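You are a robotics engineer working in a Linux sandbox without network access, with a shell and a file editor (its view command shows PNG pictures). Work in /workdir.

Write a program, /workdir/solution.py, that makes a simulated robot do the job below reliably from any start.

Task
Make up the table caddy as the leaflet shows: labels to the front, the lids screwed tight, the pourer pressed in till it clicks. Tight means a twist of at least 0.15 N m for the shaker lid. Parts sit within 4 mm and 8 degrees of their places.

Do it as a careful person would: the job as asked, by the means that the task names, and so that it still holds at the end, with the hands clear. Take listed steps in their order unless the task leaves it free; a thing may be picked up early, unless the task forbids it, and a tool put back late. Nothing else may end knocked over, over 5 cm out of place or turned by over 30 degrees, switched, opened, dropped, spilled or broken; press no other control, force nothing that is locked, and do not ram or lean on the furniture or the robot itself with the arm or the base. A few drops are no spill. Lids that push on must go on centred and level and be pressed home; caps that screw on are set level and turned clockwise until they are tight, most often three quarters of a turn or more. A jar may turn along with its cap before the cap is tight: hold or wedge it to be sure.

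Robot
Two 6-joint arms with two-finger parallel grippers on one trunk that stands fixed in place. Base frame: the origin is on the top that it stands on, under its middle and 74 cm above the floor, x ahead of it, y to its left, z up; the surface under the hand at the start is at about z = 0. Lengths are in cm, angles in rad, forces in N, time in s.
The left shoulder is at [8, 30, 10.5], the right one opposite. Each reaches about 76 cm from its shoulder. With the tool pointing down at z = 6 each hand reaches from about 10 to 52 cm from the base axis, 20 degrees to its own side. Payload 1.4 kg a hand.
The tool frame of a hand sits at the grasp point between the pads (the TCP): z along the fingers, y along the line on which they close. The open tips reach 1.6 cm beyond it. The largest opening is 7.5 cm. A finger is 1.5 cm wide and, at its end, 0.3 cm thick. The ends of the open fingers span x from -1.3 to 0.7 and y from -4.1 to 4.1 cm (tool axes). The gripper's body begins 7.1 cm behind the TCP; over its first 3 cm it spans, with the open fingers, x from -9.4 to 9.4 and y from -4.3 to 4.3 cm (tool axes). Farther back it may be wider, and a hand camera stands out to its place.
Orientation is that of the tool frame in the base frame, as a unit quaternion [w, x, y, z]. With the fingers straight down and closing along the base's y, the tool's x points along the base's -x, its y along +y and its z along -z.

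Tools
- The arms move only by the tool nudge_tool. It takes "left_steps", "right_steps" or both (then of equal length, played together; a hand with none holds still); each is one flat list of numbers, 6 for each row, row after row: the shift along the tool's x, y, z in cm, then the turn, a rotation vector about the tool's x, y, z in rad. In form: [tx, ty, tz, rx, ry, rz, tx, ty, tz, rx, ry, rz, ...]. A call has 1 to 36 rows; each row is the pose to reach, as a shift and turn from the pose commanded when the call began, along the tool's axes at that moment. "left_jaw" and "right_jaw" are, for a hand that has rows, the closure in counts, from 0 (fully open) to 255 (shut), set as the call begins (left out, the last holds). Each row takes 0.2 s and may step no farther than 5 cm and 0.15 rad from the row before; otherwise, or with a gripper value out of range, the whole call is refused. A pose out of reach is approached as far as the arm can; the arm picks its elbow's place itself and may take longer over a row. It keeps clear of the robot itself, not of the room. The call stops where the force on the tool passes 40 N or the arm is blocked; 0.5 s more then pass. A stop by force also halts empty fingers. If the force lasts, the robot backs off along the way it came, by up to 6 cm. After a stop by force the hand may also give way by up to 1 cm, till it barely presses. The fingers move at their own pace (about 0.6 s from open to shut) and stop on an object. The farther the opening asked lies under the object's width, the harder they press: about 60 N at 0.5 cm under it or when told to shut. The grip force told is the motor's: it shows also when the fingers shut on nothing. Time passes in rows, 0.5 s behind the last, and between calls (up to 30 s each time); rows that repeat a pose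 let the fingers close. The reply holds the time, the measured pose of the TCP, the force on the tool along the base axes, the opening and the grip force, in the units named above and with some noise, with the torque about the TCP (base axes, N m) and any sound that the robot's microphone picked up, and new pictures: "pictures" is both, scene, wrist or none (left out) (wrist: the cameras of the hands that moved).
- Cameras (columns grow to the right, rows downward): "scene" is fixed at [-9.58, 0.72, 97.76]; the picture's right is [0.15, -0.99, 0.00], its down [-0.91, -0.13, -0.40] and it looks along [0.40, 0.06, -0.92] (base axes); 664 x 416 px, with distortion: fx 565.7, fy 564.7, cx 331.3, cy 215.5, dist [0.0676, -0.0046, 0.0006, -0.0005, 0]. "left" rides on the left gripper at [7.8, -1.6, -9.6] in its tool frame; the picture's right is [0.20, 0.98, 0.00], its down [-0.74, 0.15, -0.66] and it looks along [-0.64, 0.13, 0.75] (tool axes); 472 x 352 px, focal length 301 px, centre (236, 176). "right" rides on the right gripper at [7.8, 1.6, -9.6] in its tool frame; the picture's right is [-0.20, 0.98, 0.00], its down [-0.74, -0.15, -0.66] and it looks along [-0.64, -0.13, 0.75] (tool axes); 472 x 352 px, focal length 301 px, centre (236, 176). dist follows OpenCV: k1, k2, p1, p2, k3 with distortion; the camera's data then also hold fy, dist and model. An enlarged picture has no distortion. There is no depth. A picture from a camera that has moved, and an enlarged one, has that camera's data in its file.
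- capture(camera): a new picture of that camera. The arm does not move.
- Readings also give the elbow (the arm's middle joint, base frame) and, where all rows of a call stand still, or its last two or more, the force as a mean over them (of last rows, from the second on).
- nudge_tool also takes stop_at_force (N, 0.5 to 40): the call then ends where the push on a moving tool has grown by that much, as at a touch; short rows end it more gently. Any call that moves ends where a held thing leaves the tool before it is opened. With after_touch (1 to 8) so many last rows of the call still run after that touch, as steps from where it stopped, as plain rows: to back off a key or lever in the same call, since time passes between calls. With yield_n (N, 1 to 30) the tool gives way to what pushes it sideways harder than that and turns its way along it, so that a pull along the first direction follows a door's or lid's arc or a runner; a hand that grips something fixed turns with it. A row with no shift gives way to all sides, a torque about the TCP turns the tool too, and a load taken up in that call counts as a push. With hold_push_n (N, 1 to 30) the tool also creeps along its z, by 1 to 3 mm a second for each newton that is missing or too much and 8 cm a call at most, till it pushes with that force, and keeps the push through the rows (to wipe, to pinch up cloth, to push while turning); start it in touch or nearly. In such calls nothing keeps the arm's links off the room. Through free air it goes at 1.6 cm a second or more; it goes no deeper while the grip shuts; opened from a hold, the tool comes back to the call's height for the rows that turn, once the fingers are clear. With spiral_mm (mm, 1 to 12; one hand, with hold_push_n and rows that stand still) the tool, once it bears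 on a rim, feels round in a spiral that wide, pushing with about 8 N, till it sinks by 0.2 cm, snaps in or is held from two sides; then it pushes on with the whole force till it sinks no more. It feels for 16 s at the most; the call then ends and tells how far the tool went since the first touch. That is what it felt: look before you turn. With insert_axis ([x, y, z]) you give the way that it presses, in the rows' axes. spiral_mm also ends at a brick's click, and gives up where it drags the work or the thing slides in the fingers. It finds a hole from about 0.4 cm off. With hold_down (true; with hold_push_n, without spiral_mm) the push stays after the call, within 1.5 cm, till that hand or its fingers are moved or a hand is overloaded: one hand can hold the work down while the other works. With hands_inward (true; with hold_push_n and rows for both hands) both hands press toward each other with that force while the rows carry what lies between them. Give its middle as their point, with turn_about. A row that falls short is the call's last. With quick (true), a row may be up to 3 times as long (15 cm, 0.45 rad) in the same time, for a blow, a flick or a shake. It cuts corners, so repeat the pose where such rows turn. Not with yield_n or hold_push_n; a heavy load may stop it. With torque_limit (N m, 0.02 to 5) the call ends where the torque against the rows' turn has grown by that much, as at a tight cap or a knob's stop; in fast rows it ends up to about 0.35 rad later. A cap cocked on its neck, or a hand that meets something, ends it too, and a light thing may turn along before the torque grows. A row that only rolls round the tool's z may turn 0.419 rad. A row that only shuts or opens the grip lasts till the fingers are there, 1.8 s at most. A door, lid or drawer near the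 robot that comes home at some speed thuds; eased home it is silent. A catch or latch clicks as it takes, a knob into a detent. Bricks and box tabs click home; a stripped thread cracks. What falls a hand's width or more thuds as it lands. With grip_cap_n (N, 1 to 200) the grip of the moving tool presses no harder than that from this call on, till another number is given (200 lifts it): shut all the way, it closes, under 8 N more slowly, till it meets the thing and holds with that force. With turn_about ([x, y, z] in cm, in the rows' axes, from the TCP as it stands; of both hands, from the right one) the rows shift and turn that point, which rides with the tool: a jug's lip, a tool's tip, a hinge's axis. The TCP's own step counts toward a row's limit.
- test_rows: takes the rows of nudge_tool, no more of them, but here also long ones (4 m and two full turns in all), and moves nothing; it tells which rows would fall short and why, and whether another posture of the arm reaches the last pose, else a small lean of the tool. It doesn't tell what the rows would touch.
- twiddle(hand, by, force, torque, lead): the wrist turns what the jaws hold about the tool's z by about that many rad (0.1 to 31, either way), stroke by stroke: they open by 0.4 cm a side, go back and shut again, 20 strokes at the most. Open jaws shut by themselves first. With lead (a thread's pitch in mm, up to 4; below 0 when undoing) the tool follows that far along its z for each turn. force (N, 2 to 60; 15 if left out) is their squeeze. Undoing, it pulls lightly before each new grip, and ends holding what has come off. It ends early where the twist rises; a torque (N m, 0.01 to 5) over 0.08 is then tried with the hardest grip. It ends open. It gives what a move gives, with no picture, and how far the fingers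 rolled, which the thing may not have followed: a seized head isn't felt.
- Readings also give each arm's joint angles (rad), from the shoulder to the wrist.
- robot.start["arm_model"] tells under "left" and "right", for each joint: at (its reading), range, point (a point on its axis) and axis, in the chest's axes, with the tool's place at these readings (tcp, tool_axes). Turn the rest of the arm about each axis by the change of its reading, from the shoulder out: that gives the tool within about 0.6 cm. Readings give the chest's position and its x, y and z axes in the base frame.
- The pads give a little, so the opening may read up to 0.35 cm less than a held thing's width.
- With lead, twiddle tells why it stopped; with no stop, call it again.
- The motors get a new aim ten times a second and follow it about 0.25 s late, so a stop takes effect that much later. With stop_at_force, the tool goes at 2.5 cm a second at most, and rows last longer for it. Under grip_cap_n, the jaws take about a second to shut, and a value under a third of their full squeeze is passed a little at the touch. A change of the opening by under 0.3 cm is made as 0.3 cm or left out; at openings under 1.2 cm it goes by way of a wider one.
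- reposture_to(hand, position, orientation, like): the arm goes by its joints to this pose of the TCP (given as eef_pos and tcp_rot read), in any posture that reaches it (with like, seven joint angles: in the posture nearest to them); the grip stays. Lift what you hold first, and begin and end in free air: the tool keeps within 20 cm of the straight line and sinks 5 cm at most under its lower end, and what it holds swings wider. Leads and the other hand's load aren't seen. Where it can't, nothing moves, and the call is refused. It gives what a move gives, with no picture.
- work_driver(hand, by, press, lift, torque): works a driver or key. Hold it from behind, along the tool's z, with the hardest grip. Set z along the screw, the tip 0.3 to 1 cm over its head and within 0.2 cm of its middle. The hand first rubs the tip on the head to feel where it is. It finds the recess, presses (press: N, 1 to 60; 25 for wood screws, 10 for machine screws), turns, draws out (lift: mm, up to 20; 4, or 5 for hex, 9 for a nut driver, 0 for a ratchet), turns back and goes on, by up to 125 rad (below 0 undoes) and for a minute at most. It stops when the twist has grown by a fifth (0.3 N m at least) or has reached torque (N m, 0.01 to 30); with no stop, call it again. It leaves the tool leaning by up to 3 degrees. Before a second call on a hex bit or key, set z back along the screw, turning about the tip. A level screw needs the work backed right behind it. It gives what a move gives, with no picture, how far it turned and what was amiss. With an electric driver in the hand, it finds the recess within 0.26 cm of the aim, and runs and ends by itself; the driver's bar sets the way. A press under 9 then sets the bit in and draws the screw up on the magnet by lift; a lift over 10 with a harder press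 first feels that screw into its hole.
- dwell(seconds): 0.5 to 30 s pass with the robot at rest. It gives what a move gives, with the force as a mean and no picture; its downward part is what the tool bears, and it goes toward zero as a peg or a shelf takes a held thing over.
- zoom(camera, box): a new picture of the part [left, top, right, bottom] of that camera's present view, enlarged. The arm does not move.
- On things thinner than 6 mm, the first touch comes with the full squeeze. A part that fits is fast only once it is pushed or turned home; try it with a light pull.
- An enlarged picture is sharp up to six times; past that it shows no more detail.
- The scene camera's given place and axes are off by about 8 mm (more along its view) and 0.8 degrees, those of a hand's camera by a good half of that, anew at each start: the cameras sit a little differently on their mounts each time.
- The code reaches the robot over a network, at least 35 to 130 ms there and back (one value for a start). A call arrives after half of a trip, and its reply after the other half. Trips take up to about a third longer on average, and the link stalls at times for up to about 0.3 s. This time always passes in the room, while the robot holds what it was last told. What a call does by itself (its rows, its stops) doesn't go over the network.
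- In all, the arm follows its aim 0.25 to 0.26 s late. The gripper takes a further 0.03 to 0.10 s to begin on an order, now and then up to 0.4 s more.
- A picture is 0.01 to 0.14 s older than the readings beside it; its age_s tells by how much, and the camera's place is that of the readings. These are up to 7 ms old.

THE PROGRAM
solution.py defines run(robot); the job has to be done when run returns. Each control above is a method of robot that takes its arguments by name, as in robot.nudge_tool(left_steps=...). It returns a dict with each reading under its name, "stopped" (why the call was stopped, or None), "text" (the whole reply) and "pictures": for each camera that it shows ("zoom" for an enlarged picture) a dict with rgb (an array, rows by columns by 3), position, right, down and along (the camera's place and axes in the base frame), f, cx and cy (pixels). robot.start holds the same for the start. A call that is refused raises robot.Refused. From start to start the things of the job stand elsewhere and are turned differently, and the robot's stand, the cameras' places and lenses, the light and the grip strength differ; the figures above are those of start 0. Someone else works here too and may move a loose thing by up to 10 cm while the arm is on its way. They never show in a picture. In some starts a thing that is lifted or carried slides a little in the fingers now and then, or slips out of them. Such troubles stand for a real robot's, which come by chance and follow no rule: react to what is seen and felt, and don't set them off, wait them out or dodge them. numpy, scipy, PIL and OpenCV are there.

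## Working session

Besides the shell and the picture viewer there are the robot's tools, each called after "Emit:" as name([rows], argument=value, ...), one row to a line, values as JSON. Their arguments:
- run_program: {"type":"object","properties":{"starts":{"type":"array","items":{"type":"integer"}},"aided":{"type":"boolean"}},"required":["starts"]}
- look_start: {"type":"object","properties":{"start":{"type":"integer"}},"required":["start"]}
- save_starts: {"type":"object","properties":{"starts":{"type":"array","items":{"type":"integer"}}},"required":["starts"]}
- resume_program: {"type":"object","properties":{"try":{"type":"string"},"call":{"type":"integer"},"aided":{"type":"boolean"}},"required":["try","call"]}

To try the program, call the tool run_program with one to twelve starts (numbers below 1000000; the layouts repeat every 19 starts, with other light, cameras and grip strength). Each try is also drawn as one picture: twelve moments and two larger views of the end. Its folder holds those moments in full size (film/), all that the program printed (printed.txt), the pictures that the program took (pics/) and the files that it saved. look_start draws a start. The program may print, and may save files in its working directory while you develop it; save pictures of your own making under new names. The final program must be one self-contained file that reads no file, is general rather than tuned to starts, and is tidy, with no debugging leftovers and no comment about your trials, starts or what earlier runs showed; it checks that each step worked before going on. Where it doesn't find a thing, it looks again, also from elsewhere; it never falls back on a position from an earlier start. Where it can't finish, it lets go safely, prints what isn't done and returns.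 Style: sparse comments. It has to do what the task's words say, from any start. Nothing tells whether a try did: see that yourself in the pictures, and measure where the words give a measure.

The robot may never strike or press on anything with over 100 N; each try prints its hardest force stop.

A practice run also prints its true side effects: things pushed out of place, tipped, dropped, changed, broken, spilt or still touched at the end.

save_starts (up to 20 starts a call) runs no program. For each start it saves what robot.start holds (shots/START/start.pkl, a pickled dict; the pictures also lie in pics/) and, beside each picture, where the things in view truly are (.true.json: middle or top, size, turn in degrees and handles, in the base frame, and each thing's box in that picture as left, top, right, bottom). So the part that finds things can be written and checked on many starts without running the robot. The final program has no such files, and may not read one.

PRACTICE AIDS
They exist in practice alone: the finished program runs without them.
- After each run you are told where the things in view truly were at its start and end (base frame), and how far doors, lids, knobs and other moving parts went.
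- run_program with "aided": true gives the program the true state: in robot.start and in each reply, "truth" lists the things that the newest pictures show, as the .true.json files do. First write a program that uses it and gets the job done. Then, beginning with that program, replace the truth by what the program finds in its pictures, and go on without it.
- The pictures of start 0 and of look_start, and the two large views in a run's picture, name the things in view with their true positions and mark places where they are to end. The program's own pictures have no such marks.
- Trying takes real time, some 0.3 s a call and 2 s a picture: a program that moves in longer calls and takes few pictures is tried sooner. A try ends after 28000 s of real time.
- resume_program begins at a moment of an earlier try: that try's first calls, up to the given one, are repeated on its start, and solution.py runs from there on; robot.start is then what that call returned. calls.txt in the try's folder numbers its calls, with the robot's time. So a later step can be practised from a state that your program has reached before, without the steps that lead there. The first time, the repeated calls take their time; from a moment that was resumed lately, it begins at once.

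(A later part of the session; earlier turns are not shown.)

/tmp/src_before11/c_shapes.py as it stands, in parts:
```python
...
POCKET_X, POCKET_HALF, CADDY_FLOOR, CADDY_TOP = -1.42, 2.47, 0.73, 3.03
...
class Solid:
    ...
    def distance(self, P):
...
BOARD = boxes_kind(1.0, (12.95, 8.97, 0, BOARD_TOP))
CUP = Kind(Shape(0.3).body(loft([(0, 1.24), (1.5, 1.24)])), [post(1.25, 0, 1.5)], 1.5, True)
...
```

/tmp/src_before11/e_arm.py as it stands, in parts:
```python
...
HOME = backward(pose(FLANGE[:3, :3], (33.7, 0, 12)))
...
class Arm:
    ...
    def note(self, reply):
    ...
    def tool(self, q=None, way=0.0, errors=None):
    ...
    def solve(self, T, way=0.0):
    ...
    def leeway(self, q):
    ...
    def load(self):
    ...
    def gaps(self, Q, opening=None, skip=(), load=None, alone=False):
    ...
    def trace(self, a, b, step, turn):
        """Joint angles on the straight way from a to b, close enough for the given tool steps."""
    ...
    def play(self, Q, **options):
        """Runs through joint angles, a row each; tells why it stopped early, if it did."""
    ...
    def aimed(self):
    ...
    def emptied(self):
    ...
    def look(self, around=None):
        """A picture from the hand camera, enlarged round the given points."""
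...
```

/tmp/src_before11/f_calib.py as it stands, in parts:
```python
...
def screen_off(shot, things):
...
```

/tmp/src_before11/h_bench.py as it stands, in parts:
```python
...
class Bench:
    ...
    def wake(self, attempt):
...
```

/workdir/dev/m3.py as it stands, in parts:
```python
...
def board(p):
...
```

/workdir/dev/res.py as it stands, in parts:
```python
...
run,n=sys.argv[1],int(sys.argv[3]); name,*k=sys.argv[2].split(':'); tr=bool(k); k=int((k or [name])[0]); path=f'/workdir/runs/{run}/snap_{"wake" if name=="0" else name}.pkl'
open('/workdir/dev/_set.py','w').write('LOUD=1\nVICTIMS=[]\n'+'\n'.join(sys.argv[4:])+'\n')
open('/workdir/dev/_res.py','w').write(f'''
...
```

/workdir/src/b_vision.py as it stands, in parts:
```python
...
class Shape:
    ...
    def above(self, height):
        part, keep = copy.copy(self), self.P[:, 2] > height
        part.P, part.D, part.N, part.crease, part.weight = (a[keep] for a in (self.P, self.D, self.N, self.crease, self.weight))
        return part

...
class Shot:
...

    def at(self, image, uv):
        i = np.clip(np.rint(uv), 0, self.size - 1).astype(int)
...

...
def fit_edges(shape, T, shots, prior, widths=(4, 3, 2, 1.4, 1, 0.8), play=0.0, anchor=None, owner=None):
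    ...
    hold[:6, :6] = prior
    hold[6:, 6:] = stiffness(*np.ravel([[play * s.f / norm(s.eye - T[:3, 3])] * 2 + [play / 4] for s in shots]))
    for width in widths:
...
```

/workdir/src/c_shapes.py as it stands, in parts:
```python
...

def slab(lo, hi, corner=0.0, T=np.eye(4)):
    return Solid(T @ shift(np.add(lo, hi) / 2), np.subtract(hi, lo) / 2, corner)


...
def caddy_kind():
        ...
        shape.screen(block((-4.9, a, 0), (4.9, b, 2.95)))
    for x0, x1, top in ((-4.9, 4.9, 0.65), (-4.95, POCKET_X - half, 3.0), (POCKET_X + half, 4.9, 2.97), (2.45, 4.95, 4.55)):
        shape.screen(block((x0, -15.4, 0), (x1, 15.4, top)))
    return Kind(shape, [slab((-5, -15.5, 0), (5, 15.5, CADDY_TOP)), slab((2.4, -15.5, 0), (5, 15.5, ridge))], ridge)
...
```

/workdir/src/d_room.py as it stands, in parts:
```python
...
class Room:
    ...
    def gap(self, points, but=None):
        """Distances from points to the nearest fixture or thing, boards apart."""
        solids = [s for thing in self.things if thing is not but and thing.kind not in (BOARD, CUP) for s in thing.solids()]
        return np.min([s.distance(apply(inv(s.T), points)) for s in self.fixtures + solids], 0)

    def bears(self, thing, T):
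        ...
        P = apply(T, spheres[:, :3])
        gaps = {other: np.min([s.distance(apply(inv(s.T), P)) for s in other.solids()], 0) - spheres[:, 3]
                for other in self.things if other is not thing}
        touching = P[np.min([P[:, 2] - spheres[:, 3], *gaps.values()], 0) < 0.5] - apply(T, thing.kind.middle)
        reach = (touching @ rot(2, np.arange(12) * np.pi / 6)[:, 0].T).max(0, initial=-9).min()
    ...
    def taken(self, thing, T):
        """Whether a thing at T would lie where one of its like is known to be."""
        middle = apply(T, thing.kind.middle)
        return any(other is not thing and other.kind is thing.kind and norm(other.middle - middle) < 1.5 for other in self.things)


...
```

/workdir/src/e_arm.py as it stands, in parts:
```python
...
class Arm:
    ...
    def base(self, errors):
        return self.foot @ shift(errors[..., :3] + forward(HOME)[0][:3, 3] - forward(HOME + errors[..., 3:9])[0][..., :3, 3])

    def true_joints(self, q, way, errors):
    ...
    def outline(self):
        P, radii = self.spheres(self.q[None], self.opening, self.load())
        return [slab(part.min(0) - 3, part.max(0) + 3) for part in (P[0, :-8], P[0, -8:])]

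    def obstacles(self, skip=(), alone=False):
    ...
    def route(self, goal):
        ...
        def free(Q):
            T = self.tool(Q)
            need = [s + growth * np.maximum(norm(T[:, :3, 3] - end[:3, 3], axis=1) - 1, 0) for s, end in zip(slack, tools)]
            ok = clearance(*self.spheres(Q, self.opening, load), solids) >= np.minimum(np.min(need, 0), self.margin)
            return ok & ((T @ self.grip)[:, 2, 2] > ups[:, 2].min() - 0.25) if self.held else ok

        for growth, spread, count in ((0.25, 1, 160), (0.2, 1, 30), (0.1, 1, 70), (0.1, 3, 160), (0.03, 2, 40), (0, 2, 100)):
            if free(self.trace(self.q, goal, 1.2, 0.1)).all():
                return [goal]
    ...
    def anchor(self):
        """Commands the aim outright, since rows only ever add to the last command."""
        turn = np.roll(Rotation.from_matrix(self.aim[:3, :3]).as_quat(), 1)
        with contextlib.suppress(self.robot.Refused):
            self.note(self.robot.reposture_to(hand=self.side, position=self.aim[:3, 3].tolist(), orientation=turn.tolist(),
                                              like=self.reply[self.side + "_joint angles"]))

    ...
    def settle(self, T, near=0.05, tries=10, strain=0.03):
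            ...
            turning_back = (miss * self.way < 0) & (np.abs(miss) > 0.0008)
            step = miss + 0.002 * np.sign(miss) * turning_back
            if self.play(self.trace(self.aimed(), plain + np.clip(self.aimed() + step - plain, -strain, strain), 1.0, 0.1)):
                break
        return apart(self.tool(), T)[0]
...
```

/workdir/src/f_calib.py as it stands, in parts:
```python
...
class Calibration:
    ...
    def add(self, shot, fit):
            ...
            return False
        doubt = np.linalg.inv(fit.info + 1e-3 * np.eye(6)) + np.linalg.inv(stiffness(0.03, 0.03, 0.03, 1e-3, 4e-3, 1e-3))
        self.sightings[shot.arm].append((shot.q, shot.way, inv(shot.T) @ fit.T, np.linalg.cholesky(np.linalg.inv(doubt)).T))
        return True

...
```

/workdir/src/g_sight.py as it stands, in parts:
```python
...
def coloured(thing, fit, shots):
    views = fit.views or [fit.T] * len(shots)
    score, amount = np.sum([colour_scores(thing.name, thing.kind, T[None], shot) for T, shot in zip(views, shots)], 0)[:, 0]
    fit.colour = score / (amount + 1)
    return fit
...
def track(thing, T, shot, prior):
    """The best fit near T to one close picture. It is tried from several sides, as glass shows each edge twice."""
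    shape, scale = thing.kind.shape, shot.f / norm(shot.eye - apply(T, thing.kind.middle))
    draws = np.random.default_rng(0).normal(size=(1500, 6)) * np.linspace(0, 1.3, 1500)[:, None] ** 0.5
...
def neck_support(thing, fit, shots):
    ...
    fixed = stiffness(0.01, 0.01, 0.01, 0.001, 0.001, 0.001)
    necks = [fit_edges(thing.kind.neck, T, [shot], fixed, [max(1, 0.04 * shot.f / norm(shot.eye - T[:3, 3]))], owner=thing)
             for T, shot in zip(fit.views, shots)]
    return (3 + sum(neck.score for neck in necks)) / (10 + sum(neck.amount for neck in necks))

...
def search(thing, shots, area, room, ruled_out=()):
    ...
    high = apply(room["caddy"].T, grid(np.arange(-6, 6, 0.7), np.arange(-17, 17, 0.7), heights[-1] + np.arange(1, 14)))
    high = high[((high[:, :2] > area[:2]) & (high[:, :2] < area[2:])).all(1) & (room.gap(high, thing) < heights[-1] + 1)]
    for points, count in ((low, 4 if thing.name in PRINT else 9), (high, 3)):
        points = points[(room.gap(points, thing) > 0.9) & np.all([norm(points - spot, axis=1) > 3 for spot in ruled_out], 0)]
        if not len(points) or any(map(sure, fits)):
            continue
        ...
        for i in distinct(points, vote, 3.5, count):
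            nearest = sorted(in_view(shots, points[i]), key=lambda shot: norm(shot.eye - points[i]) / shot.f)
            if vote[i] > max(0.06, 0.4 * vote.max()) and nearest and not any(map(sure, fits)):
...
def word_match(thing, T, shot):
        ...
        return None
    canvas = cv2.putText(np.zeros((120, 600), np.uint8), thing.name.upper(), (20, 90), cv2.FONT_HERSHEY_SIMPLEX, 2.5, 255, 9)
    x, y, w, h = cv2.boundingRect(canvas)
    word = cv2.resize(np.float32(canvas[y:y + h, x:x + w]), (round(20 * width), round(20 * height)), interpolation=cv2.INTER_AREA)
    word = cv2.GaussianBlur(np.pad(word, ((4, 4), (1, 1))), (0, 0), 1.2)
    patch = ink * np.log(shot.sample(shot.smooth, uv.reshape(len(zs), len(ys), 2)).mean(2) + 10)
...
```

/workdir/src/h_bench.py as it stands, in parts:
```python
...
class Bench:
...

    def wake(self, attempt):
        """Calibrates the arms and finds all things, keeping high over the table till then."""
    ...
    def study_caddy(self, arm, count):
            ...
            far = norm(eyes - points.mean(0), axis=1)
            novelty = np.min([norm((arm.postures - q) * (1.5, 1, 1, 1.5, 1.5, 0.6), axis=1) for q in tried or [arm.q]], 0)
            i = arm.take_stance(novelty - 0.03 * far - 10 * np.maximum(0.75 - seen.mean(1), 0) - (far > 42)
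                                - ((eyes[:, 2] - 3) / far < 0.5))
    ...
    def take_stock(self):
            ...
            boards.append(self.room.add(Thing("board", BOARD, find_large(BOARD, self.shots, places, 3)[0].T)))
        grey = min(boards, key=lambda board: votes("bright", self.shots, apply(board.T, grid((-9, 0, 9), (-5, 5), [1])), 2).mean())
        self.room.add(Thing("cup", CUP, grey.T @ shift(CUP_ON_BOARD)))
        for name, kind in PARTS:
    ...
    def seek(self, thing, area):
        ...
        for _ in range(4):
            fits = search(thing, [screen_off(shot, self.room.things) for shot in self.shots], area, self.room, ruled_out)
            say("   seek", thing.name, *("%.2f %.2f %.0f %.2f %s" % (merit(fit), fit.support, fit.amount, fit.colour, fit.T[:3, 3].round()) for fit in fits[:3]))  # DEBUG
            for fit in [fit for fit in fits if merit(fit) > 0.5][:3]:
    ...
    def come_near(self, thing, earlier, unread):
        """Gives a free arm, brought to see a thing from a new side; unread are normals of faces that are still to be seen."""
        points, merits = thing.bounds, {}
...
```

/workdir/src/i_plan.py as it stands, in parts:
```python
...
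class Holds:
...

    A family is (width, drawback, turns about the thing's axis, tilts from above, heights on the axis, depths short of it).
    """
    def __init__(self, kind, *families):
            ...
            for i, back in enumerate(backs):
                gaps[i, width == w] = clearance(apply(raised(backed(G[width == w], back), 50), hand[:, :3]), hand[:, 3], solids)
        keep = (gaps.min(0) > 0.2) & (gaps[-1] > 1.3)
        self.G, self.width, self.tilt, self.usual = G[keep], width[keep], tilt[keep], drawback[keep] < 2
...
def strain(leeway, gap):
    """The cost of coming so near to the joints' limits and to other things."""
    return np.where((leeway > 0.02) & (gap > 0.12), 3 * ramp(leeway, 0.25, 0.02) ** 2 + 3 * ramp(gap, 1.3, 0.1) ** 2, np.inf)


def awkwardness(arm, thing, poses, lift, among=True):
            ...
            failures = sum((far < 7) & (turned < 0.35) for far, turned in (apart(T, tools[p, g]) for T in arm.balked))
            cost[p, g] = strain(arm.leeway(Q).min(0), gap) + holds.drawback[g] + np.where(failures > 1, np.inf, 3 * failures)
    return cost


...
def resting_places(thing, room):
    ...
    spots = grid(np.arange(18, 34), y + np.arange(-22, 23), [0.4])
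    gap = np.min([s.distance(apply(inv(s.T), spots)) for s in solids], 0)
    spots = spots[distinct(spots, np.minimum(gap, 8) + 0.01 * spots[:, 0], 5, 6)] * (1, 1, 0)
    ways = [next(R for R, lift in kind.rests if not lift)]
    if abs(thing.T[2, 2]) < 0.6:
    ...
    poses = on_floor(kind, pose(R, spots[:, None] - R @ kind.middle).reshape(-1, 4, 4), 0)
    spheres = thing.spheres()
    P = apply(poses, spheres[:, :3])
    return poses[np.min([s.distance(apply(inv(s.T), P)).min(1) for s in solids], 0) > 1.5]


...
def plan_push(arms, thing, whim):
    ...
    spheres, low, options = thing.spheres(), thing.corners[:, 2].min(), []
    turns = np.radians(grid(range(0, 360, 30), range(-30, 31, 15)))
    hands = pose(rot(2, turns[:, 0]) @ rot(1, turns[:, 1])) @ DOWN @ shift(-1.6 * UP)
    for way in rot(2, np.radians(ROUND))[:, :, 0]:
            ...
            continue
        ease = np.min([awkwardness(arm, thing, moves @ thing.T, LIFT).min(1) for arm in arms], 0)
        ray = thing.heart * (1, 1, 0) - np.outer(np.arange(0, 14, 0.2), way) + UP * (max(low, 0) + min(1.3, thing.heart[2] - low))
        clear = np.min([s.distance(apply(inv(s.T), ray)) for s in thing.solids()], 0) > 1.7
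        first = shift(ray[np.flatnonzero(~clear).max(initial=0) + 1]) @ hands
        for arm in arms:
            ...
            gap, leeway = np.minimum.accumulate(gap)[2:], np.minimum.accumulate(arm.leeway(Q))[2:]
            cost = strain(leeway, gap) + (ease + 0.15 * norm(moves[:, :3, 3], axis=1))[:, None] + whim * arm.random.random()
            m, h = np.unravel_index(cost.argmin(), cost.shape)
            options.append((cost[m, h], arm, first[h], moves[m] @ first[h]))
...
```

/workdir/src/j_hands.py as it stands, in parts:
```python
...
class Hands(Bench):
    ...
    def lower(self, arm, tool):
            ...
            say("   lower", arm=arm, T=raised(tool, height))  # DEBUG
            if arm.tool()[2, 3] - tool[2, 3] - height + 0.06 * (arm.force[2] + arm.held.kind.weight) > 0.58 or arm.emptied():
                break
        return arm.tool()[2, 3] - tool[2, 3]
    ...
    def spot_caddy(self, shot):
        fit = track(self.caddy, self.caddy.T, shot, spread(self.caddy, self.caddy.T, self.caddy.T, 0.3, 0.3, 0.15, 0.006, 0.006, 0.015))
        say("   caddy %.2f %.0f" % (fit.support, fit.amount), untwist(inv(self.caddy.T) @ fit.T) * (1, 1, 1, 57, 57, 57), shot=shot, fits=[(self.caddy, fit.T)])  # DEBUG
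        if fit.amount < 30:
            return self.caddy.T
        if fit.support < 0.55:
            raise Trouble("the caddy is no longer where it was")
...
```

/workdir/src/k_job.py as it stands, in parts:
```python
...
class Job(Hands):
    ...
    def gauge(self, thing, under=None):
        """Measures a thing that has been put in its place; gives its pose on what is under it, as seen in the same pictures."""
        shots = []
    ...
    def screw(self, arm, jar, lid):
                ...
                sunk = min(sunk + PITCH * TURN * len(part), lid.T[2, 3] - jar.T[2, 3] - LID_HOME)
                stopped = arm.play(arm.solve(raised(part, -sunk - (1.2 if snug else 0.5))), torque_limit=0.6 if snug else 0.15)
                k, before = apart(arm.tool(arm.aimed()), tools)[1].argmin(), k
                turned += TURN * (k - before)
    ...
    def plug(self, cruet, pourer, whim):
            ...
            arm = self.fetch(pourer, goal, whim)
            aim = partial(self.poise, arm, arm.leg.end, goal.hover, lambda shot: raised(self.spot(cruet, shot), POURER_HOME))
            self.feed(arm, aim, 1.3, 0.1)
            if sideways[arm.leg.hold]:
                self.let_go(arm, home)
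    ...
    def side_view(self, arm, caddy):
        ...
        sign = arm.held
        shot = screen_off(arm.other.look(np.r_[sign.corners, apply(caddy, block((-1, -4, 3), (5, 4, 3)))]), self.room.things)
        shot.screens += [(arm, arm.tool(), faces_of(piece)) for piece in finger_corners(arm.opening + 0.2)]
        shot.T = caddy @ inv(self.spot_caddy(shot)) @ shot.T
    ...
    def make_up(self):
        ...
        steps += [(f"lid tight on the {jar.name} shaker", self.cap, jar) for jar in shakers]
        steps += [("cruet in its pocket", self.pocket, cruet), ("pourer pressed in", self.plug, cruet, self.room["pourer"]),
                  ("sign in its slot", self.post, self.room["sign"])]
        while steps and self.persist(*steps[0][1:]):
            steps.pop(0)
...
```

```bash
cd /workdir && grep -n "s.distance(apply(inv" src/*.py | cut -c1-170 && python - <<'EOF'
import sys; sys.path.insert(0,'/workdir/dev')
from sub import *
sub('b_vision.py','''        part.P, part.D, part.N, part.crease, part.weight = (a[keep] for a in (self.P, self.D, self.N, self.crease, self.weight))
''','''        part.P, part.D, part.N = self.P[keep], self.D[keep], self.N[keep]
        part.crease, part.weight = self.crease[keep], self.weight[keep]
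''')
sub('c_shapes.py','''    for x0, x1, top in ((-4.9, 4.9, 0.65), (-4.95, POCKET_X - half, 3.0), (POCKET_X + half, 4.9, 2.97), (2.45, 4.95, 4.55)):
''','''    front, back = POCKET_X - half, POCKET_X + half
    for x0, x1, top in ((-4.9, 4.9, 0.65), (-4.95, front, 3.0), (back, 4.9, 2.97), (2.45, 4.95, 4.55)):
''')
sub('c_shapes.py','''def slab(''','''def distance_to(solids, P):
    return np.min([s.distance(apply(inv(s.T), P)) for s in solids], 0)


def slab(''')
sub('d_room.py','''        solids = [s for thing in self.things if thing is not but and thing.kind not in (BOARD, CUP) for s in thing.solids()]
        return np.min([s.distance(apply(inv(s.T), points)) for s in self.fixtures + solids], 0)
''','''        things = [thing for thing in self.things if thing is not but and thing.kind not in (BOARD, CUP)]
        return distance_to(self.fixtures + [s for thing in things for s in thing.solids()], points)
''')
sub('d_room.py','''        gaps = {other: np.min([s.distance(apply(inv(s.T), P)) for s in other.solids()], 0) - spheres[:, 3]
                for other in self.things if other is not thing}
''','''        gaps = {other: distance_to(other.solids(), P) - spheres[:, 3] for other in self.things if other is not thing}
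''')
sub('d_room.py','''        middle = apply(T, thing.kind.middle)
        return any(other is not thing and other.kind is thing.kind and norm(other.middle - middle) < 1.5 for other in self.things)
''','''        others = [other for other in self.things if other is not thing and other.kind is thing.kind]
        return any(norm(other.middle - apply(T, thing.kind.middle)) < 1.5 for other in others)
''')
sub('e_arm.py','''        return self.foot @ shift(errors[..., :3] + forward(HOME)[0][:3, 3] - forward(HOME + errors[..., 3:9])[0][..., :3, 3])
''','''        at_home = forward(HOME + errors[..., 3:9])[0][..., :3, 3] - forward(HOME)[0][:3, 3]
        return self.foot @ shift(errors[..., :3] - at_home)
''')
sub('e_arm.py','''            need = [s + growth * np.maximum(norm(T[:, :3, 3] - end[:3, 3], axis=1) - 1, 0) for s, end in zip(slack, tools)]
            ok = clearance(*self.spheres(Q, self.opening, load), solids) >= np.minimum(np.min(need, 0), self.margin)
''','''            need = (slack + growth * np.maximum(norm(T[:, None, :3, 3] - tools[:, :3, 3], axis=2) - 1, 0)).min(1)
            ok = clearance(*self.spheres(Q, self.opening, load), solids) >= np.minimum(need, self.margin)
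''')
sub('e_arm.py','''        for growth, spread, count in ((0.25, 1, 160), (0.2, 1, 30), (0.1, 1, 70), (0.1, 3, 160), (0.03, 2, 40), (0, 2, 100)):
''','''        rounds = (0.25, 1, 160), (0.2, 1, 30), (0.1, 1, 70), (0.1, 3, 160), (0.03, 2, 40), (0, 2, 100)
        for growth, spread, count in rounds:
''')
sub('e_arm.py','''        turn = np.roll(Rotation.from_matrix(self.aim[:3, :3]).as_quat(), 1)
        with contextlib.suppress(self.robot.Refused):
            self.note(self.robot.reposture_to(hand=self.side, position=self.aim[:3, 3].tolist(), orientation=turn.tolist(),
''','''        place, turn = self.aim[:3, 3].tolist(), np.roll(Rotation.from_matrix(self.aim[:3, :3]).as_quat(), 1).tolist()
        with contextlib.suppress(self.robot.Refused):
            self.note(self.robot.reposture_to(hand=self.side, position=place, orientation=turn,
''')
sub('e_arm.py','''            step = miss + 0.002 * np.sign(miss) * turning_back
            if self.play(self.trace(self.aimed(), plain + np.clip(self.aimed() + step - plain, -strain, strain), 1.0, 0.1)):
''','''            aim = self.aimed() + miss + 0.002 * np.sign(miss) * turning_back
            if self.play(self.trace(self.aimed(), np.clip(aim, plain - strain, plain + strain), 1.0, 0.1)):
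''')
sub('e_arm.py','''        P, radii = self.spheres(self.q[None], self.opening, self.load())
        return [slab(part.min(0) - 3, part.max(0) + 3) for part in (P[0, :-8], P[0, -8:])]
''','''        P = self.spheres(self.q[None], self.opening, self.load())[0][0]
        return [slab(part.min(0) - 3, part.max(0) + 3) for part in (P[:-8], P[-8:])]
''')
sub('f_calib.py','''        doubt = np.linalg.inv(fit.info + 1e-3 * np.eye(6)) + np.linalg.inv(stiffness(0.03, 0.03, 0.03, 1e-3, 4e-3, 1e-3))
        self.sightings[shot.arm].append((shot.q, shot.way, inv(shot.T) @ fit.T, np.linalg.cholesky(np.linalg.inv(doubt)).T))
''','''        doubt = np.linalg.inv(fit.info + 1e-3 * np.eye(6)) + np.diag([0.03, 0.03, 0.03, 1e-3, 4e-3, 1e-3]) ** 2
        weight = np.linalg.cholesky(np.linalg.inv(doubt)).T
        self.sightings[shot.arm].append((shot.q, shot.way, inv(shot.T) @ fit.T, weight))
''')
sub('g_sight.py','''    score, amount = np.sum([colour_scores(thing.name, thing.kind, T[None], shot) for T, shot in zip(views, shots)], 0)[:, 0]
''','''    scores = [colour_scores(thing.name, thing.kind, T[None], shot) for T, shot in zip(views, shots)]
    score, amount = np.sum(scores, 0)[:, 0]
''')
sub('g_sight.py','''    necks = [fit_edges(thing.kind.neck, T, [shot], fixed, [max(1, 0.04 * shot.f / norm(shot.eye - T[:3, 3]))], owner=thing)
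             for T, shot in zip(fit.views, shots)]
''','''    necks = [fit_edges(thing.kind.neck, T, [shot], fixed, [max(1, 0.04 * shot.scale(T[:3, 3]))], owner=thing)
             for T, shot in zip(fit.views, shots)]
''')
sub('b_vision.py','''    def at(self''','''    def scale(self, p):
        """Pixels per cm at a point."""
        return self.f / norm(self.eye - p)

    def at(self''')
sub('b_vision.py','play * s.f / norm(s.eye - T[:3, 3])','play * s.scale(T[:3, 3])')
sub('g_sight.py','shot.f / norm(shot.eye - apply(T, thing.kind.middle))','shot.scale(apply(T, thing.kind.middle))')
sub('g_sight.py','key=lambda shot: norm(shot.eye - points[i]) / shot.f)','key=lambda shot: -shot.scale(points[i]))')
sub('g_sight.py','''    high = high[((high[:, :2] > area[:2]) & (high[:, :2] < area[2:])).all(1) & (room.gap(high, thing) < heights[-1] + 1)]
''','''    within = ((high[:, :2] > area[:2]) & (high[:, :2] < area[2:])).all(1)
    high = high[within & (room.gap(high, thing) < heights[-1] + 1)]
''')
sub('g_sight.py','''        points = points[(room.gap(points, thing) > 0.9) & np.all([norm(points - spot, axis=1) > 3 for spot in ruled_out], 0)]
''','''        fresh = np.all([norm(points - spot, axis=1) > 3 for spot in ruled_out], 0)
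        points = points[fresh & (room.gap(points, thing) > 0.9)]
''')
sub('g_sight.py','''    canvas = cv2.putText(np.zeros((120, 600), np.uint8), thing.name.upper(), (20, 90), cv2.FONT_HERSHEY_SIMPLEX, 2.5, 255, 9)
    x, y, w, h = cv2.boundingRect(canvas)
    word = cv2.resize(np.float32(canvas[y:y + h, x:x + w]), (round(20 * width), round(20 * height)), interpolation=cv2.INTER_AREA)
''','''    canvas, size = np.zeros((120, 600), np.uint8), (round(20 * width), round(20 * height))
    cv2.putText(canvas, thing.name.upper(), (20, 90), cv2.FONT_HERSHEY_SIMPLEX, 2.5, 255, 9)
    x, y, w, h = cv2.boundingRect(canvas)
    word = cv2.resize(np.float32(canvas[y:y + h, x:x + w]), size, interpolation=cv2.INTER_AREA)
''')
sub('h_bench.py','''            novelty = np.min([norm((arm.postures - q) * (1.5, 1, 1, 1.5, 1.5, 0.6), axis=1) for q in tried or [arm.q]], 0)
''','''            unlike = (arm.postures[:, None] - (tried or [arm.q])) * (1.5, 1, 1, 1.5, 1.5, 0.6)
            novelty = norm(unlike, axis=2).min(1)
''')
sub('h_bench.py','''        grey = min(boards, key=lambda board: votes("bright", self.shots, apply(board.T, grid((-9, 0, 9), (-5, 5), [1])), 2).mean())
''','''        top = grid((-9, 0, 9), (-5, 5), [1])
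        grey = min(boards, key=lambda board: votes("bright", self.shots, apply(board.T, top), 2).mean())
''')
sub('h_bench.py','''            fits = search(thing, [screen_off(shot, self.room.things) for shot in self.shots], area, self.room, ruled_out)
''','''            shots = [screen_off(shot, self.room.things) for shot in self.shots]
            fits = search(thing, shots, area, self.room, ruled_out)
''')
sub('h_bench.py','"""Gives a free arm, brought to see a thing from a new side; unread are normals of faces that are still to be seen."""','"""Gives a free arm, brought to see a thing from a new side, best toward the unread faces\' normals."""')
sub('h_bench.py','def wake(self, attempt):','def wake(self, _attempt):')
sub('i_plan.py',"A family is (width, drawback, turns about the thing's axis, tilts from above, heights on the axis, depths short of it).","A family is (width, drawback, turns about its axis, tilts from above, heights on the axis, depths short of it).")
sub('i_plan.py','''                gaps[i, width == w] = clearance(apply(raised(backed(G[width == w], back), 50), hand[:, :3]), hand[:, 3], solids)
''','''                tools = raised(backed(G[width == w], back), 50)
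                gaps[i, width == w] = clearance(apply(tools, hand[:, :3]), hand[:, 3], solids)
''')
sub('i_plan.py','''    return np.where((leeway > 0.02) & (gap > 0.12), 3 * ramp(leeway, 0.25, 0.02) ** 2 + 3 * ramp(gap, 1.3, 0.1) ** 2, np.inf)
''','''    cost = 3 * ramp(leeway, 0.25, 0.02) ** 2 + 3 * ramp(gap, 1.3, 0.1) ** 2
    return np.where((leeway > 0.02) & (gap > 0.12), cost, np.inf)
''')
sub('i_plan.py','''            cost[p, g] = strain(arm.leeway(Q).min(0), gap) + holds.drawback[g] + np.where(failures > 1, np.inf, 3 * failures)
''','''            cost[p, g] = strain(arm.leeway(Q).min(0), gap) + holds.drawback[g]
            cost[p, g] += np.where(failures > 1, np.inf, 3 * failures)
''')
sub('i_plan.py','''        ray = thing.heart * (1, 1, 0) - np.outer(np.arange(0, 14, 0.2), way) + UP * (max(low, 0) + min(1.3, thing.heart[2] - low))
        clear = np.min([s.distance(apply(inv(s.T), ray)) for s in thing.solids()], 0) > 1.7
''','''        ray = centre - np.outer(np.arange(0, 14, 0.2), way)
        clear = distance_to(thing.solids(), ray) > 1.7
''')
sub('i_plan.py','''    turns = np.radians(grid(range(0, 360, 30), range(-30, 31, 15)))
''','''    centre = np.r_[thing.heart[:2], max(low, 0) + min(1.3, thing.heart[2] - low)]
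    turns = np.radians(grid(range(0, 360, 30), range(-30, 31, 15)))
''')
sub('i_plan.py','''            cost = strain(leeway, gap) + (ease + 0.15 * norm(moves[:, :3, 3], axis=1))[:, None] + whim * arm.random.random()
''','''            cost = strain(leeway, gap) + ease[:, None] + whim * arm.random.random()
''')
sub('i_plan.py','''        ease = np.min([awkwardness(arm, thing, moves @ thing.T, LIFT).min(1) for arm in arms], 0)
''','''        ease = np.min([awkwardness(arm, thing, moves @ thing.T, LIFT).min(1) for arm in arms], 0)
        ease += 0.15 * norm(moves[:, :3, 3], axis=1)
''')
sub('i_plan.py','''    gap = np.min([s.distance(apply(inv(s.T), spots)) for s in solids], 0)
    spots = spots[distinct(spots, np.minimum(gap, 8) + 0.01 * spots[:, 0], 5, 6)] * (1, 1, 0)
''','''    spots = spots[distinct(spots, np.minimum(distance_to(solids, spots), 8) + 0.01 * spots[:, 0], 5, 6)] * (1, 1, 0)
''')
sub('i_plan.py','''    spheres = thing.spheres()
    P = apply(poses, spheres[:, :3])
    return poses[np.min([s.distance(apply(inv(s.T), P)).min(1) for s in solids], 0) > 1.5]
''','''    return poses[distance_to(solids, apply(poses, thing.spheres()[:, :3])).min(1) > 1.5]
''')
sub('j_hands.py','''            if arm.tool()[2, 3] - tool[2, 3] - height + 0.06 * (arm.force[2] + arm.held.kind.weight) > 0.58 or arm.emptied():
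''','''            lag = arm.tool()[2, 3] - tool[2, 3] - height
            if lag + 0.06 * (arm.force[2] + arm.held.kind.weight) > 0.58 or arm.emptied():
''')
sub('j_hands.py','''        fit = track(self.caddy, self.caddy.T, shot, spread(self.caddy, self.caddy.T, self.caddy.T, 0.3, 0.3, 0.15, 0.006, 0.006, 0.015))
''','''        T = self.caddy.T
        fit = track(self.caddy, T, shot, spread(self.caddy, T, T, 0.3, 0.3, 0.15, 0.006, 0.006, 0.015))
''')
sub('j_hands.py','''        if fit.amount < 30:
            return self.caddy.T
''','''        if fit.amount < 30:
            return T
''')
sub('k_job.py','"""Measures a thing that has been put in its place; gives its pose on what is under it, as seen in the same pictures."""','"""Measures a thing that has been put in its place; gives its pose on what is under it."""')
sub('k_job.py','''                stopped = arm.play(arm.solve(raised(part, -sunk - (1.2 if snug else 0.5))), torque_limit=0.6 if snug else 0.15)
''','''                deeper, limit = (1.2, 0.6) if snug else (0.5, 0.15)
                stopped = arm.play(arm.solve(raised(part, -sunk - deeper)), torque_limit=limit)
''')
sub('k_job.py','''            aim = partial(self.poise, arm, arm.leg.end, goal.hover, lambda shot: raised(self.spot(cruet, shot), POURER_HOME))
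''','''            aim = partial(self.poise, arm, arm.leg.end, goal.hover,
                          lambda shot: raised(self.spot(cruet, shot), POURER_HOME))
''')
sub('k_job.py','''        shot = screen_off(arm.other.look(np.r_[sign.corners, apply(caddy, block((-1, -4, 3), (5, 4, 3)))]), self.room.things)
''','''        around = np.r_[sign.corners, apply(caddy, block((-1, -4, 3), (5, 4, 3)))]
        shot = screen_off(arm.other.look(around), self.room.things)
''')
sub('k_job.py','''        steps += [("cruet in its pocket", self.pocket, cruet), ("pourer pressed in", self.plug, cruet, self.room["pourer"]),
''','''        steps += [("cruet in its pocket", self.pocket, cruet),
                  ("pourer pressed in", self.plug, cruet, self.room["pourer"]),
''')
EOF
python dev/build.py && python dev/lint.py; grep -n '.\{121,\}' solution.py; python -c "import solution"; cat dev/loud0.py
```

```text
src/d_room.py:99:        return np.min([s.distance(apply(inv(s.T), points)) for s in self.fixtures + solids], 0)
src/d_room.py:105:        gaps = {other: np.min([s.distance(apply(inv(s.T), P)) for s in other.solids()], 0) - spheres[:, 3]
src/i_plan.py:100:    gap = np.min([s.distance(apply(inv(s.T), spots)) for s in solids], 0)
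src/i_plan.py:115:    return poses[np.min([s.distance(apply(inv(s.T), P)).min(1) for s in solids], 0) > 1.5]
src/i_plan.py:182:        clear = np.min([s.distance(apply(inv(s.T), ray)) for s in thing.solids()], 0) > 1.7
unused var wake _attempt
attrs never read []
2349 lines; >120: 0 max 120
LOUD=0
```

```bash
cd /workdir; python dev/build.py dev/loud0.py dev/harness.py && python -c "import solution"
```

```text
(no output)
```

Emit:
run_program(starts=[73,74,75,76,77,78], aided=true)

```text
start 73: the program ran to its end; ended at 1483 s after 657 calls; force stops 0; side effects: none; picture: runs/044_start73/film.png
truly, at the start (base frame, cm): cheese shaker middle [43.0, 44.2, 4.9], turned -60.0 degrees; chilli shaker middle [37.4, 34.5, 4.9], turned -173.0 degrees; oregano shaker middle [37.7, -8.1, 4.9], turned 91.0 degrees; oil cruet middle [45.3, -13.1, 7.1], turned -177.0 degrees; table number sign middle [36.0, -15.0, 8.4], turned -91.0 degrees; shaker lid middle [30.7, 36.8, 1.7], turned -90.0 degrees; shaker lid middle [30.7, 45.2, 1.7], turned -90.0 degrees; shaker lid middle [28.6, -10.3, 1.7], turned -91.0 degrees; oil pourer middle [28.9, -19.3, 4.1], turned -91.0 degrees; white parts board middle [36.7, 41.0, 0.4], turned -90.0 degrees; napkin middle [36.2, -42.1, 1.6], its own corners [[40.2, -45.3, 0.1], [35.0, -51.2, 1.6], [25.8, -39.1, 0.1], [46.0, -29.5, 0.1]], 34% lying open; sign rest middle [36.0, -15.0, 2.6], turned -91.0 degrees; grey parts board middle [36.5, -15.0, 1.1], turned -91.0 degrees; table caddy middle [37.7, 13.0, 2.5], turned -90.0 degrees; caddy leaflet middle [63.2, 13.0, 13.3], turned -90.0 degrees
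truly, at the end (base frame, cm): cheese shaker middle [36.2, 24.6, 5.1], turned -90.0 degrees; chilli shaker middle [36.2, 16.9, 5.1], turned -90.0 degrees; oregano shaker middle [36.4, 9.2, 5.1], turned -91.0 degrees; oil cruet middle [36.3, 1.4, 7.3], turned -90.0 degrees; table number sign middle [41.5, 13.0, 8.1], turned -90.0 degrees; shaker lid middle [36.2, 24.6, 8.9], turned 29.0 degrees; shaker lid middle [36.4, 9.2, 8.9], turned 1.0 degrees; shaker lid middle [36.2, 16.9, 8.9], turned -48.0 degrees; oil pourer middle [36.3, 1.4, 15.4], turned -62.0 degrees; napkin middle [36.2, -42.1, 1.6], its own corners [[40.2, -45.3, 0.1], [35.0, -51.2, 1.6], [25.8, -39.1, 0.1], [46.0, -29.5, 0.1]], 34% lying open; white parts board middle [36.7, 41.0, 0.4], turned -90.0 degrees
the caddy is made up
calls 658 cpu 177 MB 508

start 74: the program ran to its end; ended at 1511 s after 684 calls; force stops 0; side effects: none; picture: runs/044_start74/film.png
truly, at the start (base frame, cm): cheese shaker middle [46.9, 26.9, 4.9], turned 90.0 degrees; chilli shaker middle [41.3, 34.8, 4.9], turned -70.0 degrees; oregano shaker middle [46.2, -26.8, 4.9], turned 15.0 degrees; oil cruet middle [42.5, -37.7, 7.1], turned 98.0 degrees; table number sign middle [36.2, -30.0, 8.4], turned -90.0 degrees; shaker lid middle [28.6, 20.9, 1.7], turned -168.0 degrees; shaker lid middle [30.0, 30.3, 1.7], turned -89.0 degrees; shaker lid middle [28.7, -25.5, 1.7], turned -90.0 degrees; oil pourer middle [29.2, -31.6, 2.0], turned -123.0 degrees; sign rest middle [36.2, -30.0, 2.6], turned -90.0 degrees; grey parts board middle [36.7, -30.0, 1.1], turned -90.0 degrees; white parts board middle [36.1, 26.2, 0.4], turned -89.0 degrees; napkin middle [36.2, -57.1, 1.6], its own corners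 [[40.2, -60.3, 0.1], [35.0, -66.2, 1.6], [25.8, -54.1, 0.1], [46.0, -44.5, 0.1]], 34% lying open; table caddy middle [37.7, -2.0, 2.5], turned -90.0 degrees; caddy leaflet middle [62.4, 0.1, 13.3], turned -88.0 degrees
truly, at the end (base frame, cm): cheese shaker middle [36.2, 9.6, 5.1], turned -90.0 degrees; chilli shaker middle [36.2, 1.8, 5.1], turned -92.0 degrees; oregano shaker middle [36.2, -5.8, 5.1], turned -90.0 degrees; oil cruet middle [36.4, -13.8, 7.3], turned -90.0 degrees; table number sign middle [41.5, -1.9, 8.1], turned -90.0 degrees; shaker lid middle [36.2, 9.6, 8.9], turned -45.0 degrees; shaker lid middle [36.2, -5.8, 8.9], turned -58.0 degrees; shaker lid middle [36.2, 1.8, 8.9], turned -78.0 degrees; oil pourer middle [36.4, -13.8, 15.4], turned 161.0 degrees; napkin middle [36.2, -57.1, 1.6], its own corners [[40.2, -60.3, 0.1], [35.0, -66.2, 1.6], [25.8, -54.1, 0.1], [46.0, -44.5, 0.1]], 34% lying open; sign rest middle [36.2, -30.0, 2.6], turned -90.0 degrees; grey parts board middle [36.7, -30.0, 1.1], turned -90.0 degrees; white parts board middle [36.1, 26.2, 0.4], turned -89.0 degrees
the caddy is made up
calls 685 cpu 182 MB 536

start 75: the program ran to its end; ended at 1818 s after 788 calls; force stops 0; side effects: none; picture: runs/044_start75/film.png
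truly, at the start (base frame, cm): cheese shaker middle [48.5, 27.8, 4.9], turned -111.0 degrees; chilli shaker middle [40.8, 46.5, 4.7], turned -42.0 degrees; oregano shaker middle [42.2, -13.5, 4.9], turned 33.0 degrees; oil cruet middle [57.1, -23.2, 3.0], turned 89.0 degrees; table number sign middle [34.6, -20.2, 8.4], turned -88.0 degrees; shaker lid middle [30.2, 31.4, 1.7], turned -88.0 degrees; shaker lid middle [31.5, 43.5, 1.7], turned -147.0 degrees; shaker lid middle [27.0, -16.0, 1.7], turned -88.0 degrees; oil pourer middle [26.5, -23.1, 2.0], turned -80.0 degrees; sign rest middle [34.6, -20.2, 2.6], turned -88.0 degrees; grey parts board middle [35.1, -20.2, 1.1], turned -88.0 degrees; white parts board middle [36.0, 35.9, 0.4], turned -88.0 degrees; napkin middle [36.2, -47.1, 1.6], its own corners [[40.2, -50.3, 0.1], [35.0, -56.2, 1.6], [25.8, -44.1, 0.1], [46.0, -34.5, 0.1]], 34% lying open; table caddy middle [37.7, 8.0, 2.5], turned -90.0 degrees; caddy leaflet middle [63.2, 8.0, 13.3], turned -90.0 degrees
truly, at the end (base frame, cm): cheese shaker middle [36.3, 19.8, 5.1], turned -91.0 degrees; chilli shaker middle [36.4, 11.8, 5.1], turned -91.0 degrees; oregano shaker middle [36.2, 4.1, 5.1], turned -91.0 degrees; oil cruet middle [36.4, -3.8, 7.3], turned -89.0 degrees; table number sign middle [41.4, 7.9, 8.1], turned -91.0 degrees; shaker lid middle [36.3, 19.8, 8.9], turned 19.0 degrees; shaker lid middle [36.2, 4.1, 8.9], turned -137.0 degrees; shaker lid middle [36.4, 11.8, 8.9], turned 57.0 degrees; oil pourer middle [36.4, -3.8, 15.4], turned -154.0 degrees; napkin middle [36.2, -47.1, 1.6], its own corners [[40.2, -50.3, 0.1], [35.0, -56.2, 1.6], [25.8, -44.1, 0.1], [46.0, -34.5, 0.1]], 34% lying open; white parts board middle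 [36.0, 35.9, 0.4], turned -88.0 degrees; sign rest middle [34.6, -20.2, 2.6], turned -88.0 degrees; grey parts board middle [35.2, -20.2, 1.1], turned -88.0 degrees
the caddy is made up
calls 789 cpu 259 MB 557

start 76: the program ran to its end; ended at 1313 s after 589 calls; force stops 0; side effects: none; picture: runs/044_start76/film.png
truly, at the start (base frame, cm): cheese shaker middle [36.9, 29.6, 4.9], turned 37.0 degrees; chilli shaker middle [18.9, 28.4, 4.9], turned -161.0 degrees; oregano shaker middle [36.6, -16.8, 4.9], turned 167.0 degrees; oil cruet middle [44.6, -26.4, 7.1], turned 28.0 degrees; table number sign middle [31.5, -25.0, 8.4], turned -90.0 degrees; shaker lid middle [24.0, 21.4, 1.6], turned 1.0 degrees; shaker lid middle [25.7, 35.2, 1.7], turned -90.0 degrees; shaker lid middle [23.7, -20.5, 1.7], turned -90.0 degrees; oil pourer middle [24.2, -29.5, 4.1], turned -90.0 degrees; white parts board middle [31.7, 31.0, 0.4], turned -90.0 degrees; sign rest middle [31.2, -25.0, 2.6], turned -90.0 degrees; grey parts board middle [31.7, -25.0, 1.1], turned -90.0 degrees; caddy leaflet middle [57.2, 15.5, 13.3], turned -91.0 degrees; napkin middle [31.2, -52.1, 1.6], its own corners [[35.2, -55.3, 0.1], [30.0, -61.2, 1.6], [20.8, -49.1, 0.1], [41.0, -39.5, 0.1]], 34% lying open; table caddy middle [32.7, 3.0, 2.5], turned -90.0 degrees
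truly, at the end (base frame, cm): cheese shaker middle [31.2, 14.7, 5.1], turned -90.0 degrees; chilli shaker middle [31.2, 6.7, 5.1], turned -90.0 degrees; oregano shaker middle [31.2, -0.8, 5.1], turned -90.0 degrees; table number sign middle [36.5, 3.1, 8.1], turned -90.0 degrees; shaker lid middle [31.2, 14.7, 8.9], turned 10.0 degrees; shaker lid middle [31.2, -0.8, 8.9], turned -37.0 degrees; shaker lid middle [31.2, 6.7, 8.9], turned 45.0 degrees; napkin middle [31.2, -52.1, 1.6], its own corners [[35.2, -55.3, 0.1], [30.0, -61.2, 1.6], [20.8, -49.1, 0.1], [41.0, -39.5, 0.1]], 34% lying open; white parts board middle [31.7, 31.0, 0.4], turned -90.0 degrees; grey parts board middle [31.7, -25.0, 1.1], turned -90.0 degrees
the caddy is made up
calls 590 cpu 154 MB 518

start 77: the program ran to its end; ended at 1588 s after 698 calls; force stops 0; side effects: none; picture: runs/044_start77/film.png
truly, at the start (base frame, cm): cheese shaker middle [26.4, 19.4, 4.9], turned -176.0 degrees; chilli shaker middle [39.9, 33.1, 4.9], turned -164.0 degrees; oregano shaker middle [46.9, -24.6, 4.9], turned -38.0 degrees; oil cruet middle [57.9, -28.6, 2.3], turned -117.0 degrees; table number sign middle [36.0, -29.7, 8.4], turned -90.0 degrees; shaker lid middle [34.1, 22.0, 1.7], turned -6.0 degrees; shaker lid middle [32.1, 34.2, 1.7], turned -148.0 degrees; shaker lid middle [28.5, -25.2, 1.7], turned -90.0 degrees; oil pourer middle [29.0, -34.2, 4.1], turned -90.0 degrees; sign rest middle [36.0, -29.7, 2.6], turned -90.0 degrees; white parts board middle [37.3, 27.8, 0.4], turned -82.0 degrees; grey parts board middle [36.5, -29.8, 1.1], turned -90.0 degrees; napkin middle [36.2, -57.1, 1.6], its own corners [[40.2, -60.3, 0.1], [35.0, -66.2, 1.6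], [25.8, -54.1, 0.1], [46.0, -44.5, 0.1]], 34% lying open; table caddy middle [37.7, -2.0, 2.5], turned -90.0 degrees; caddy leaflet middle [63.2, -2.0, 13.3], turned -90.0 degrees
truly, at the end (base frame, cm): cheese shaker middle [36.2, 9.7, 5.1], turned -91.0 degrees; chilli shaker middle [36.4, 1.8, 5.1], turned -91.0 degrees; oregano shaker middle [36.2, -6.0, 5.1], turned -90.0 degrees; oil cruet middle [36.4, -13.6, 7.3], turned -90.0 degrees; table number sign middle [41.2, -1.9, 8.1], turned -90.0 degrees; shaker lid middle [36.2, 9.7, 8.9], turned 97.0 degrees; shaker lid middle [36.2, -6.0, 8.9], turned 165.0 degrees; shaker lid middle [36.4, 1.8, 8.9], turned -18.0 degrees; oil pourer middle [36.4, -13.6, 15.4], turned 0.0 degrees; napkin middle [36.2, -57.1, 1.6], its own corners [[40.2, -60.3, 0.1], [35.0, -66.2, 1.6], [25.8, -54.1, 0.1], [46.0, -44.5, 0.1]], 34% lying open; sign rest middle [36.0, -29.8, 2.6], turned -90.0 degrees; grey parts board middle [36.5, -29.8, 1.1], turned -90.0 degrees; white parts board middle [37.3, 27.8, 0.4], turned -82.0 degrees
the caddy is made up
calls 699 cpu 232 MB 529

start 78: the program ran to its end; ended at 1504 s after 678 calls; force stops 0; side effects: none; picture: runs/044_start78/film.png
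truly, at the start (base frame, cm): cheese shaker middle [37.6, 54.3, 4.9], turned -8.0 degrees; chilli shaker middle [46.7, 45.5, 4.9], turned -147.0 degrees; oregano shaker middle [42.6, -2.7, 4.9], turned -22.0 degrees; oil cruet middle [43.3, -16.9, 7.1], turned 156.0 degrees; table number sign middle [33.7, -10.0, 8.4], turned -88.0 degrees; shaker lid middle [31.8, 38.8, 1.7], turned -123.0 degrees; shaker lid middle [30.7, 50.2, 1.7], turned -90.0 degrees; shaker lid middle [26.1, -5.8, 1.7], turned -88.0 degrees; oil pourer middle [26.9, -14.8, 4.1], turned -88.0 degrees; napkin middle [36.2, -37.1, 1.6], its own corners [[40.2, -40.3, 0.1], [35.0, -46.2, 1.6], [25.8, -34.1, 0.1], [46.0, -24.5, 0.1]], 34% lying open; sign rest middle [33.7, -10.0, 2.6], turned -88.0 degrees; grey parts board middle [34.2, -10.0, 1.1], turned -88.0 degrees; white parts board middle [36.7, 46.0, 0.4], turned -90.0 degrees
truly, at the end (base frame, cm): cheese shaker middle [36.2, 29.6, 5.1], turned -92.0 degrees; chilli shaker middle [36.4, 21.8, 5.1], turned -90.0 degrees; oregano shaker middle [36.2, 14.2, 5.1], turned -91.0 degrees; oil cruet middle [36.4, 6.3, 7.3], turned -90.0 degrees; table number sign middle [41.1, 17.9, 8.1], turned -90.0 degrees; shaker lid middle [36.2, 29.6, 8.9], turned -133.0 degrees; shaker lid middle [36.4, 21.8, 8.9], turned 38.0 degrees; shaker lid middle [36.2, 14.2, 8.9], turned -50.0 degrees; oil pourer middle [36.4, 6.3, 15.4], turned -29.0 degrees; napkin middle [36.2, -37.1, 1.6], its own corners [[40.2, -40.3, 0.1], [35.0, -46.2, 1.6], [25.8, -34.1, 0.1], [46.0, -24.5, 0.1]], 34% lying open; white parts board middle [36.7, 46.0, 0.4], turned -90.0 degrees; table caddy middle [37.7, 18.0, 2.5], turned -90.0 degrees
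the caddy is made up
calls 679 cpu 187 MB 513
```

```bash
cd /workdir && python - <<'EOF'
import glob,re,numpy as np
for f in sorted(glob.glob('runs/044*/lines.txt')):
    out=[];ms=[]
    for l in open(f):
        if ' turn ' in l: ms.append(float(re.search(r'Mz (\S+)',l).group(1)))
        if ' capped ' in l: out.append('run %.2f last %s turned %s'%(np.median(ms[:3]),ms[-3:],l.split()[2])); ms=[]
        if 'snap' in l and '!' in l: out.append('click')
    print(f.split('/')[1],' | '.join(out))
EOF
```

```text
044_start73 run 0.04 last [0.25, 0.38, 0.54] turned 12.8 | run 0.06 last [0.29, 0.29, 0.48] turned 12.8 | run 0.06 last [0.26, 0.27, 0.45] turned 12.8 | click
044_start74 run 0.03 last [0.3, 0.34, 0.64] turned 12.8 | run 0.06 last [0.28, 0.36, 0.54] turned 12.8 | run 0.04 last [0.27, 0.25, 0.49] turned 12.8 | click
044_start75 run 0.06 last [0.31, 0.26, 0.45] turned 12.8 | run 0.06 last [0.28, 0.27, 0.46] turned 12.8 | run 0.07 last [0.32, 0.27, 0.44] turned 12.9 | click
044_start76 run 0.03 last [0.31, 0.29, 0.48] turned 12.8 | run 0.03 last [0.28, 0.36, 0.73] turned 12.8 | run 0.07 last [0.26, 0.37, 0.6] turned 12.8 | click
044_start77 run 0.03 last [0.25, 0.31, 0.42] turned 12.8 | run 0.06 last [0.26, 0.27, 0.45] turned 12.8 | run 0.05 last [0.23, 0.27, 0.55] turned 12.8 | click
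044_start78 run 0.07 last [0.17, 0.31, 0.48] turned 12.8 | run 0.03 last [0.23, 0.27, 0.53] turned 12.8 | run 0.07 last [0.25, 0.29, 0.41] turned 12.7 | click
```

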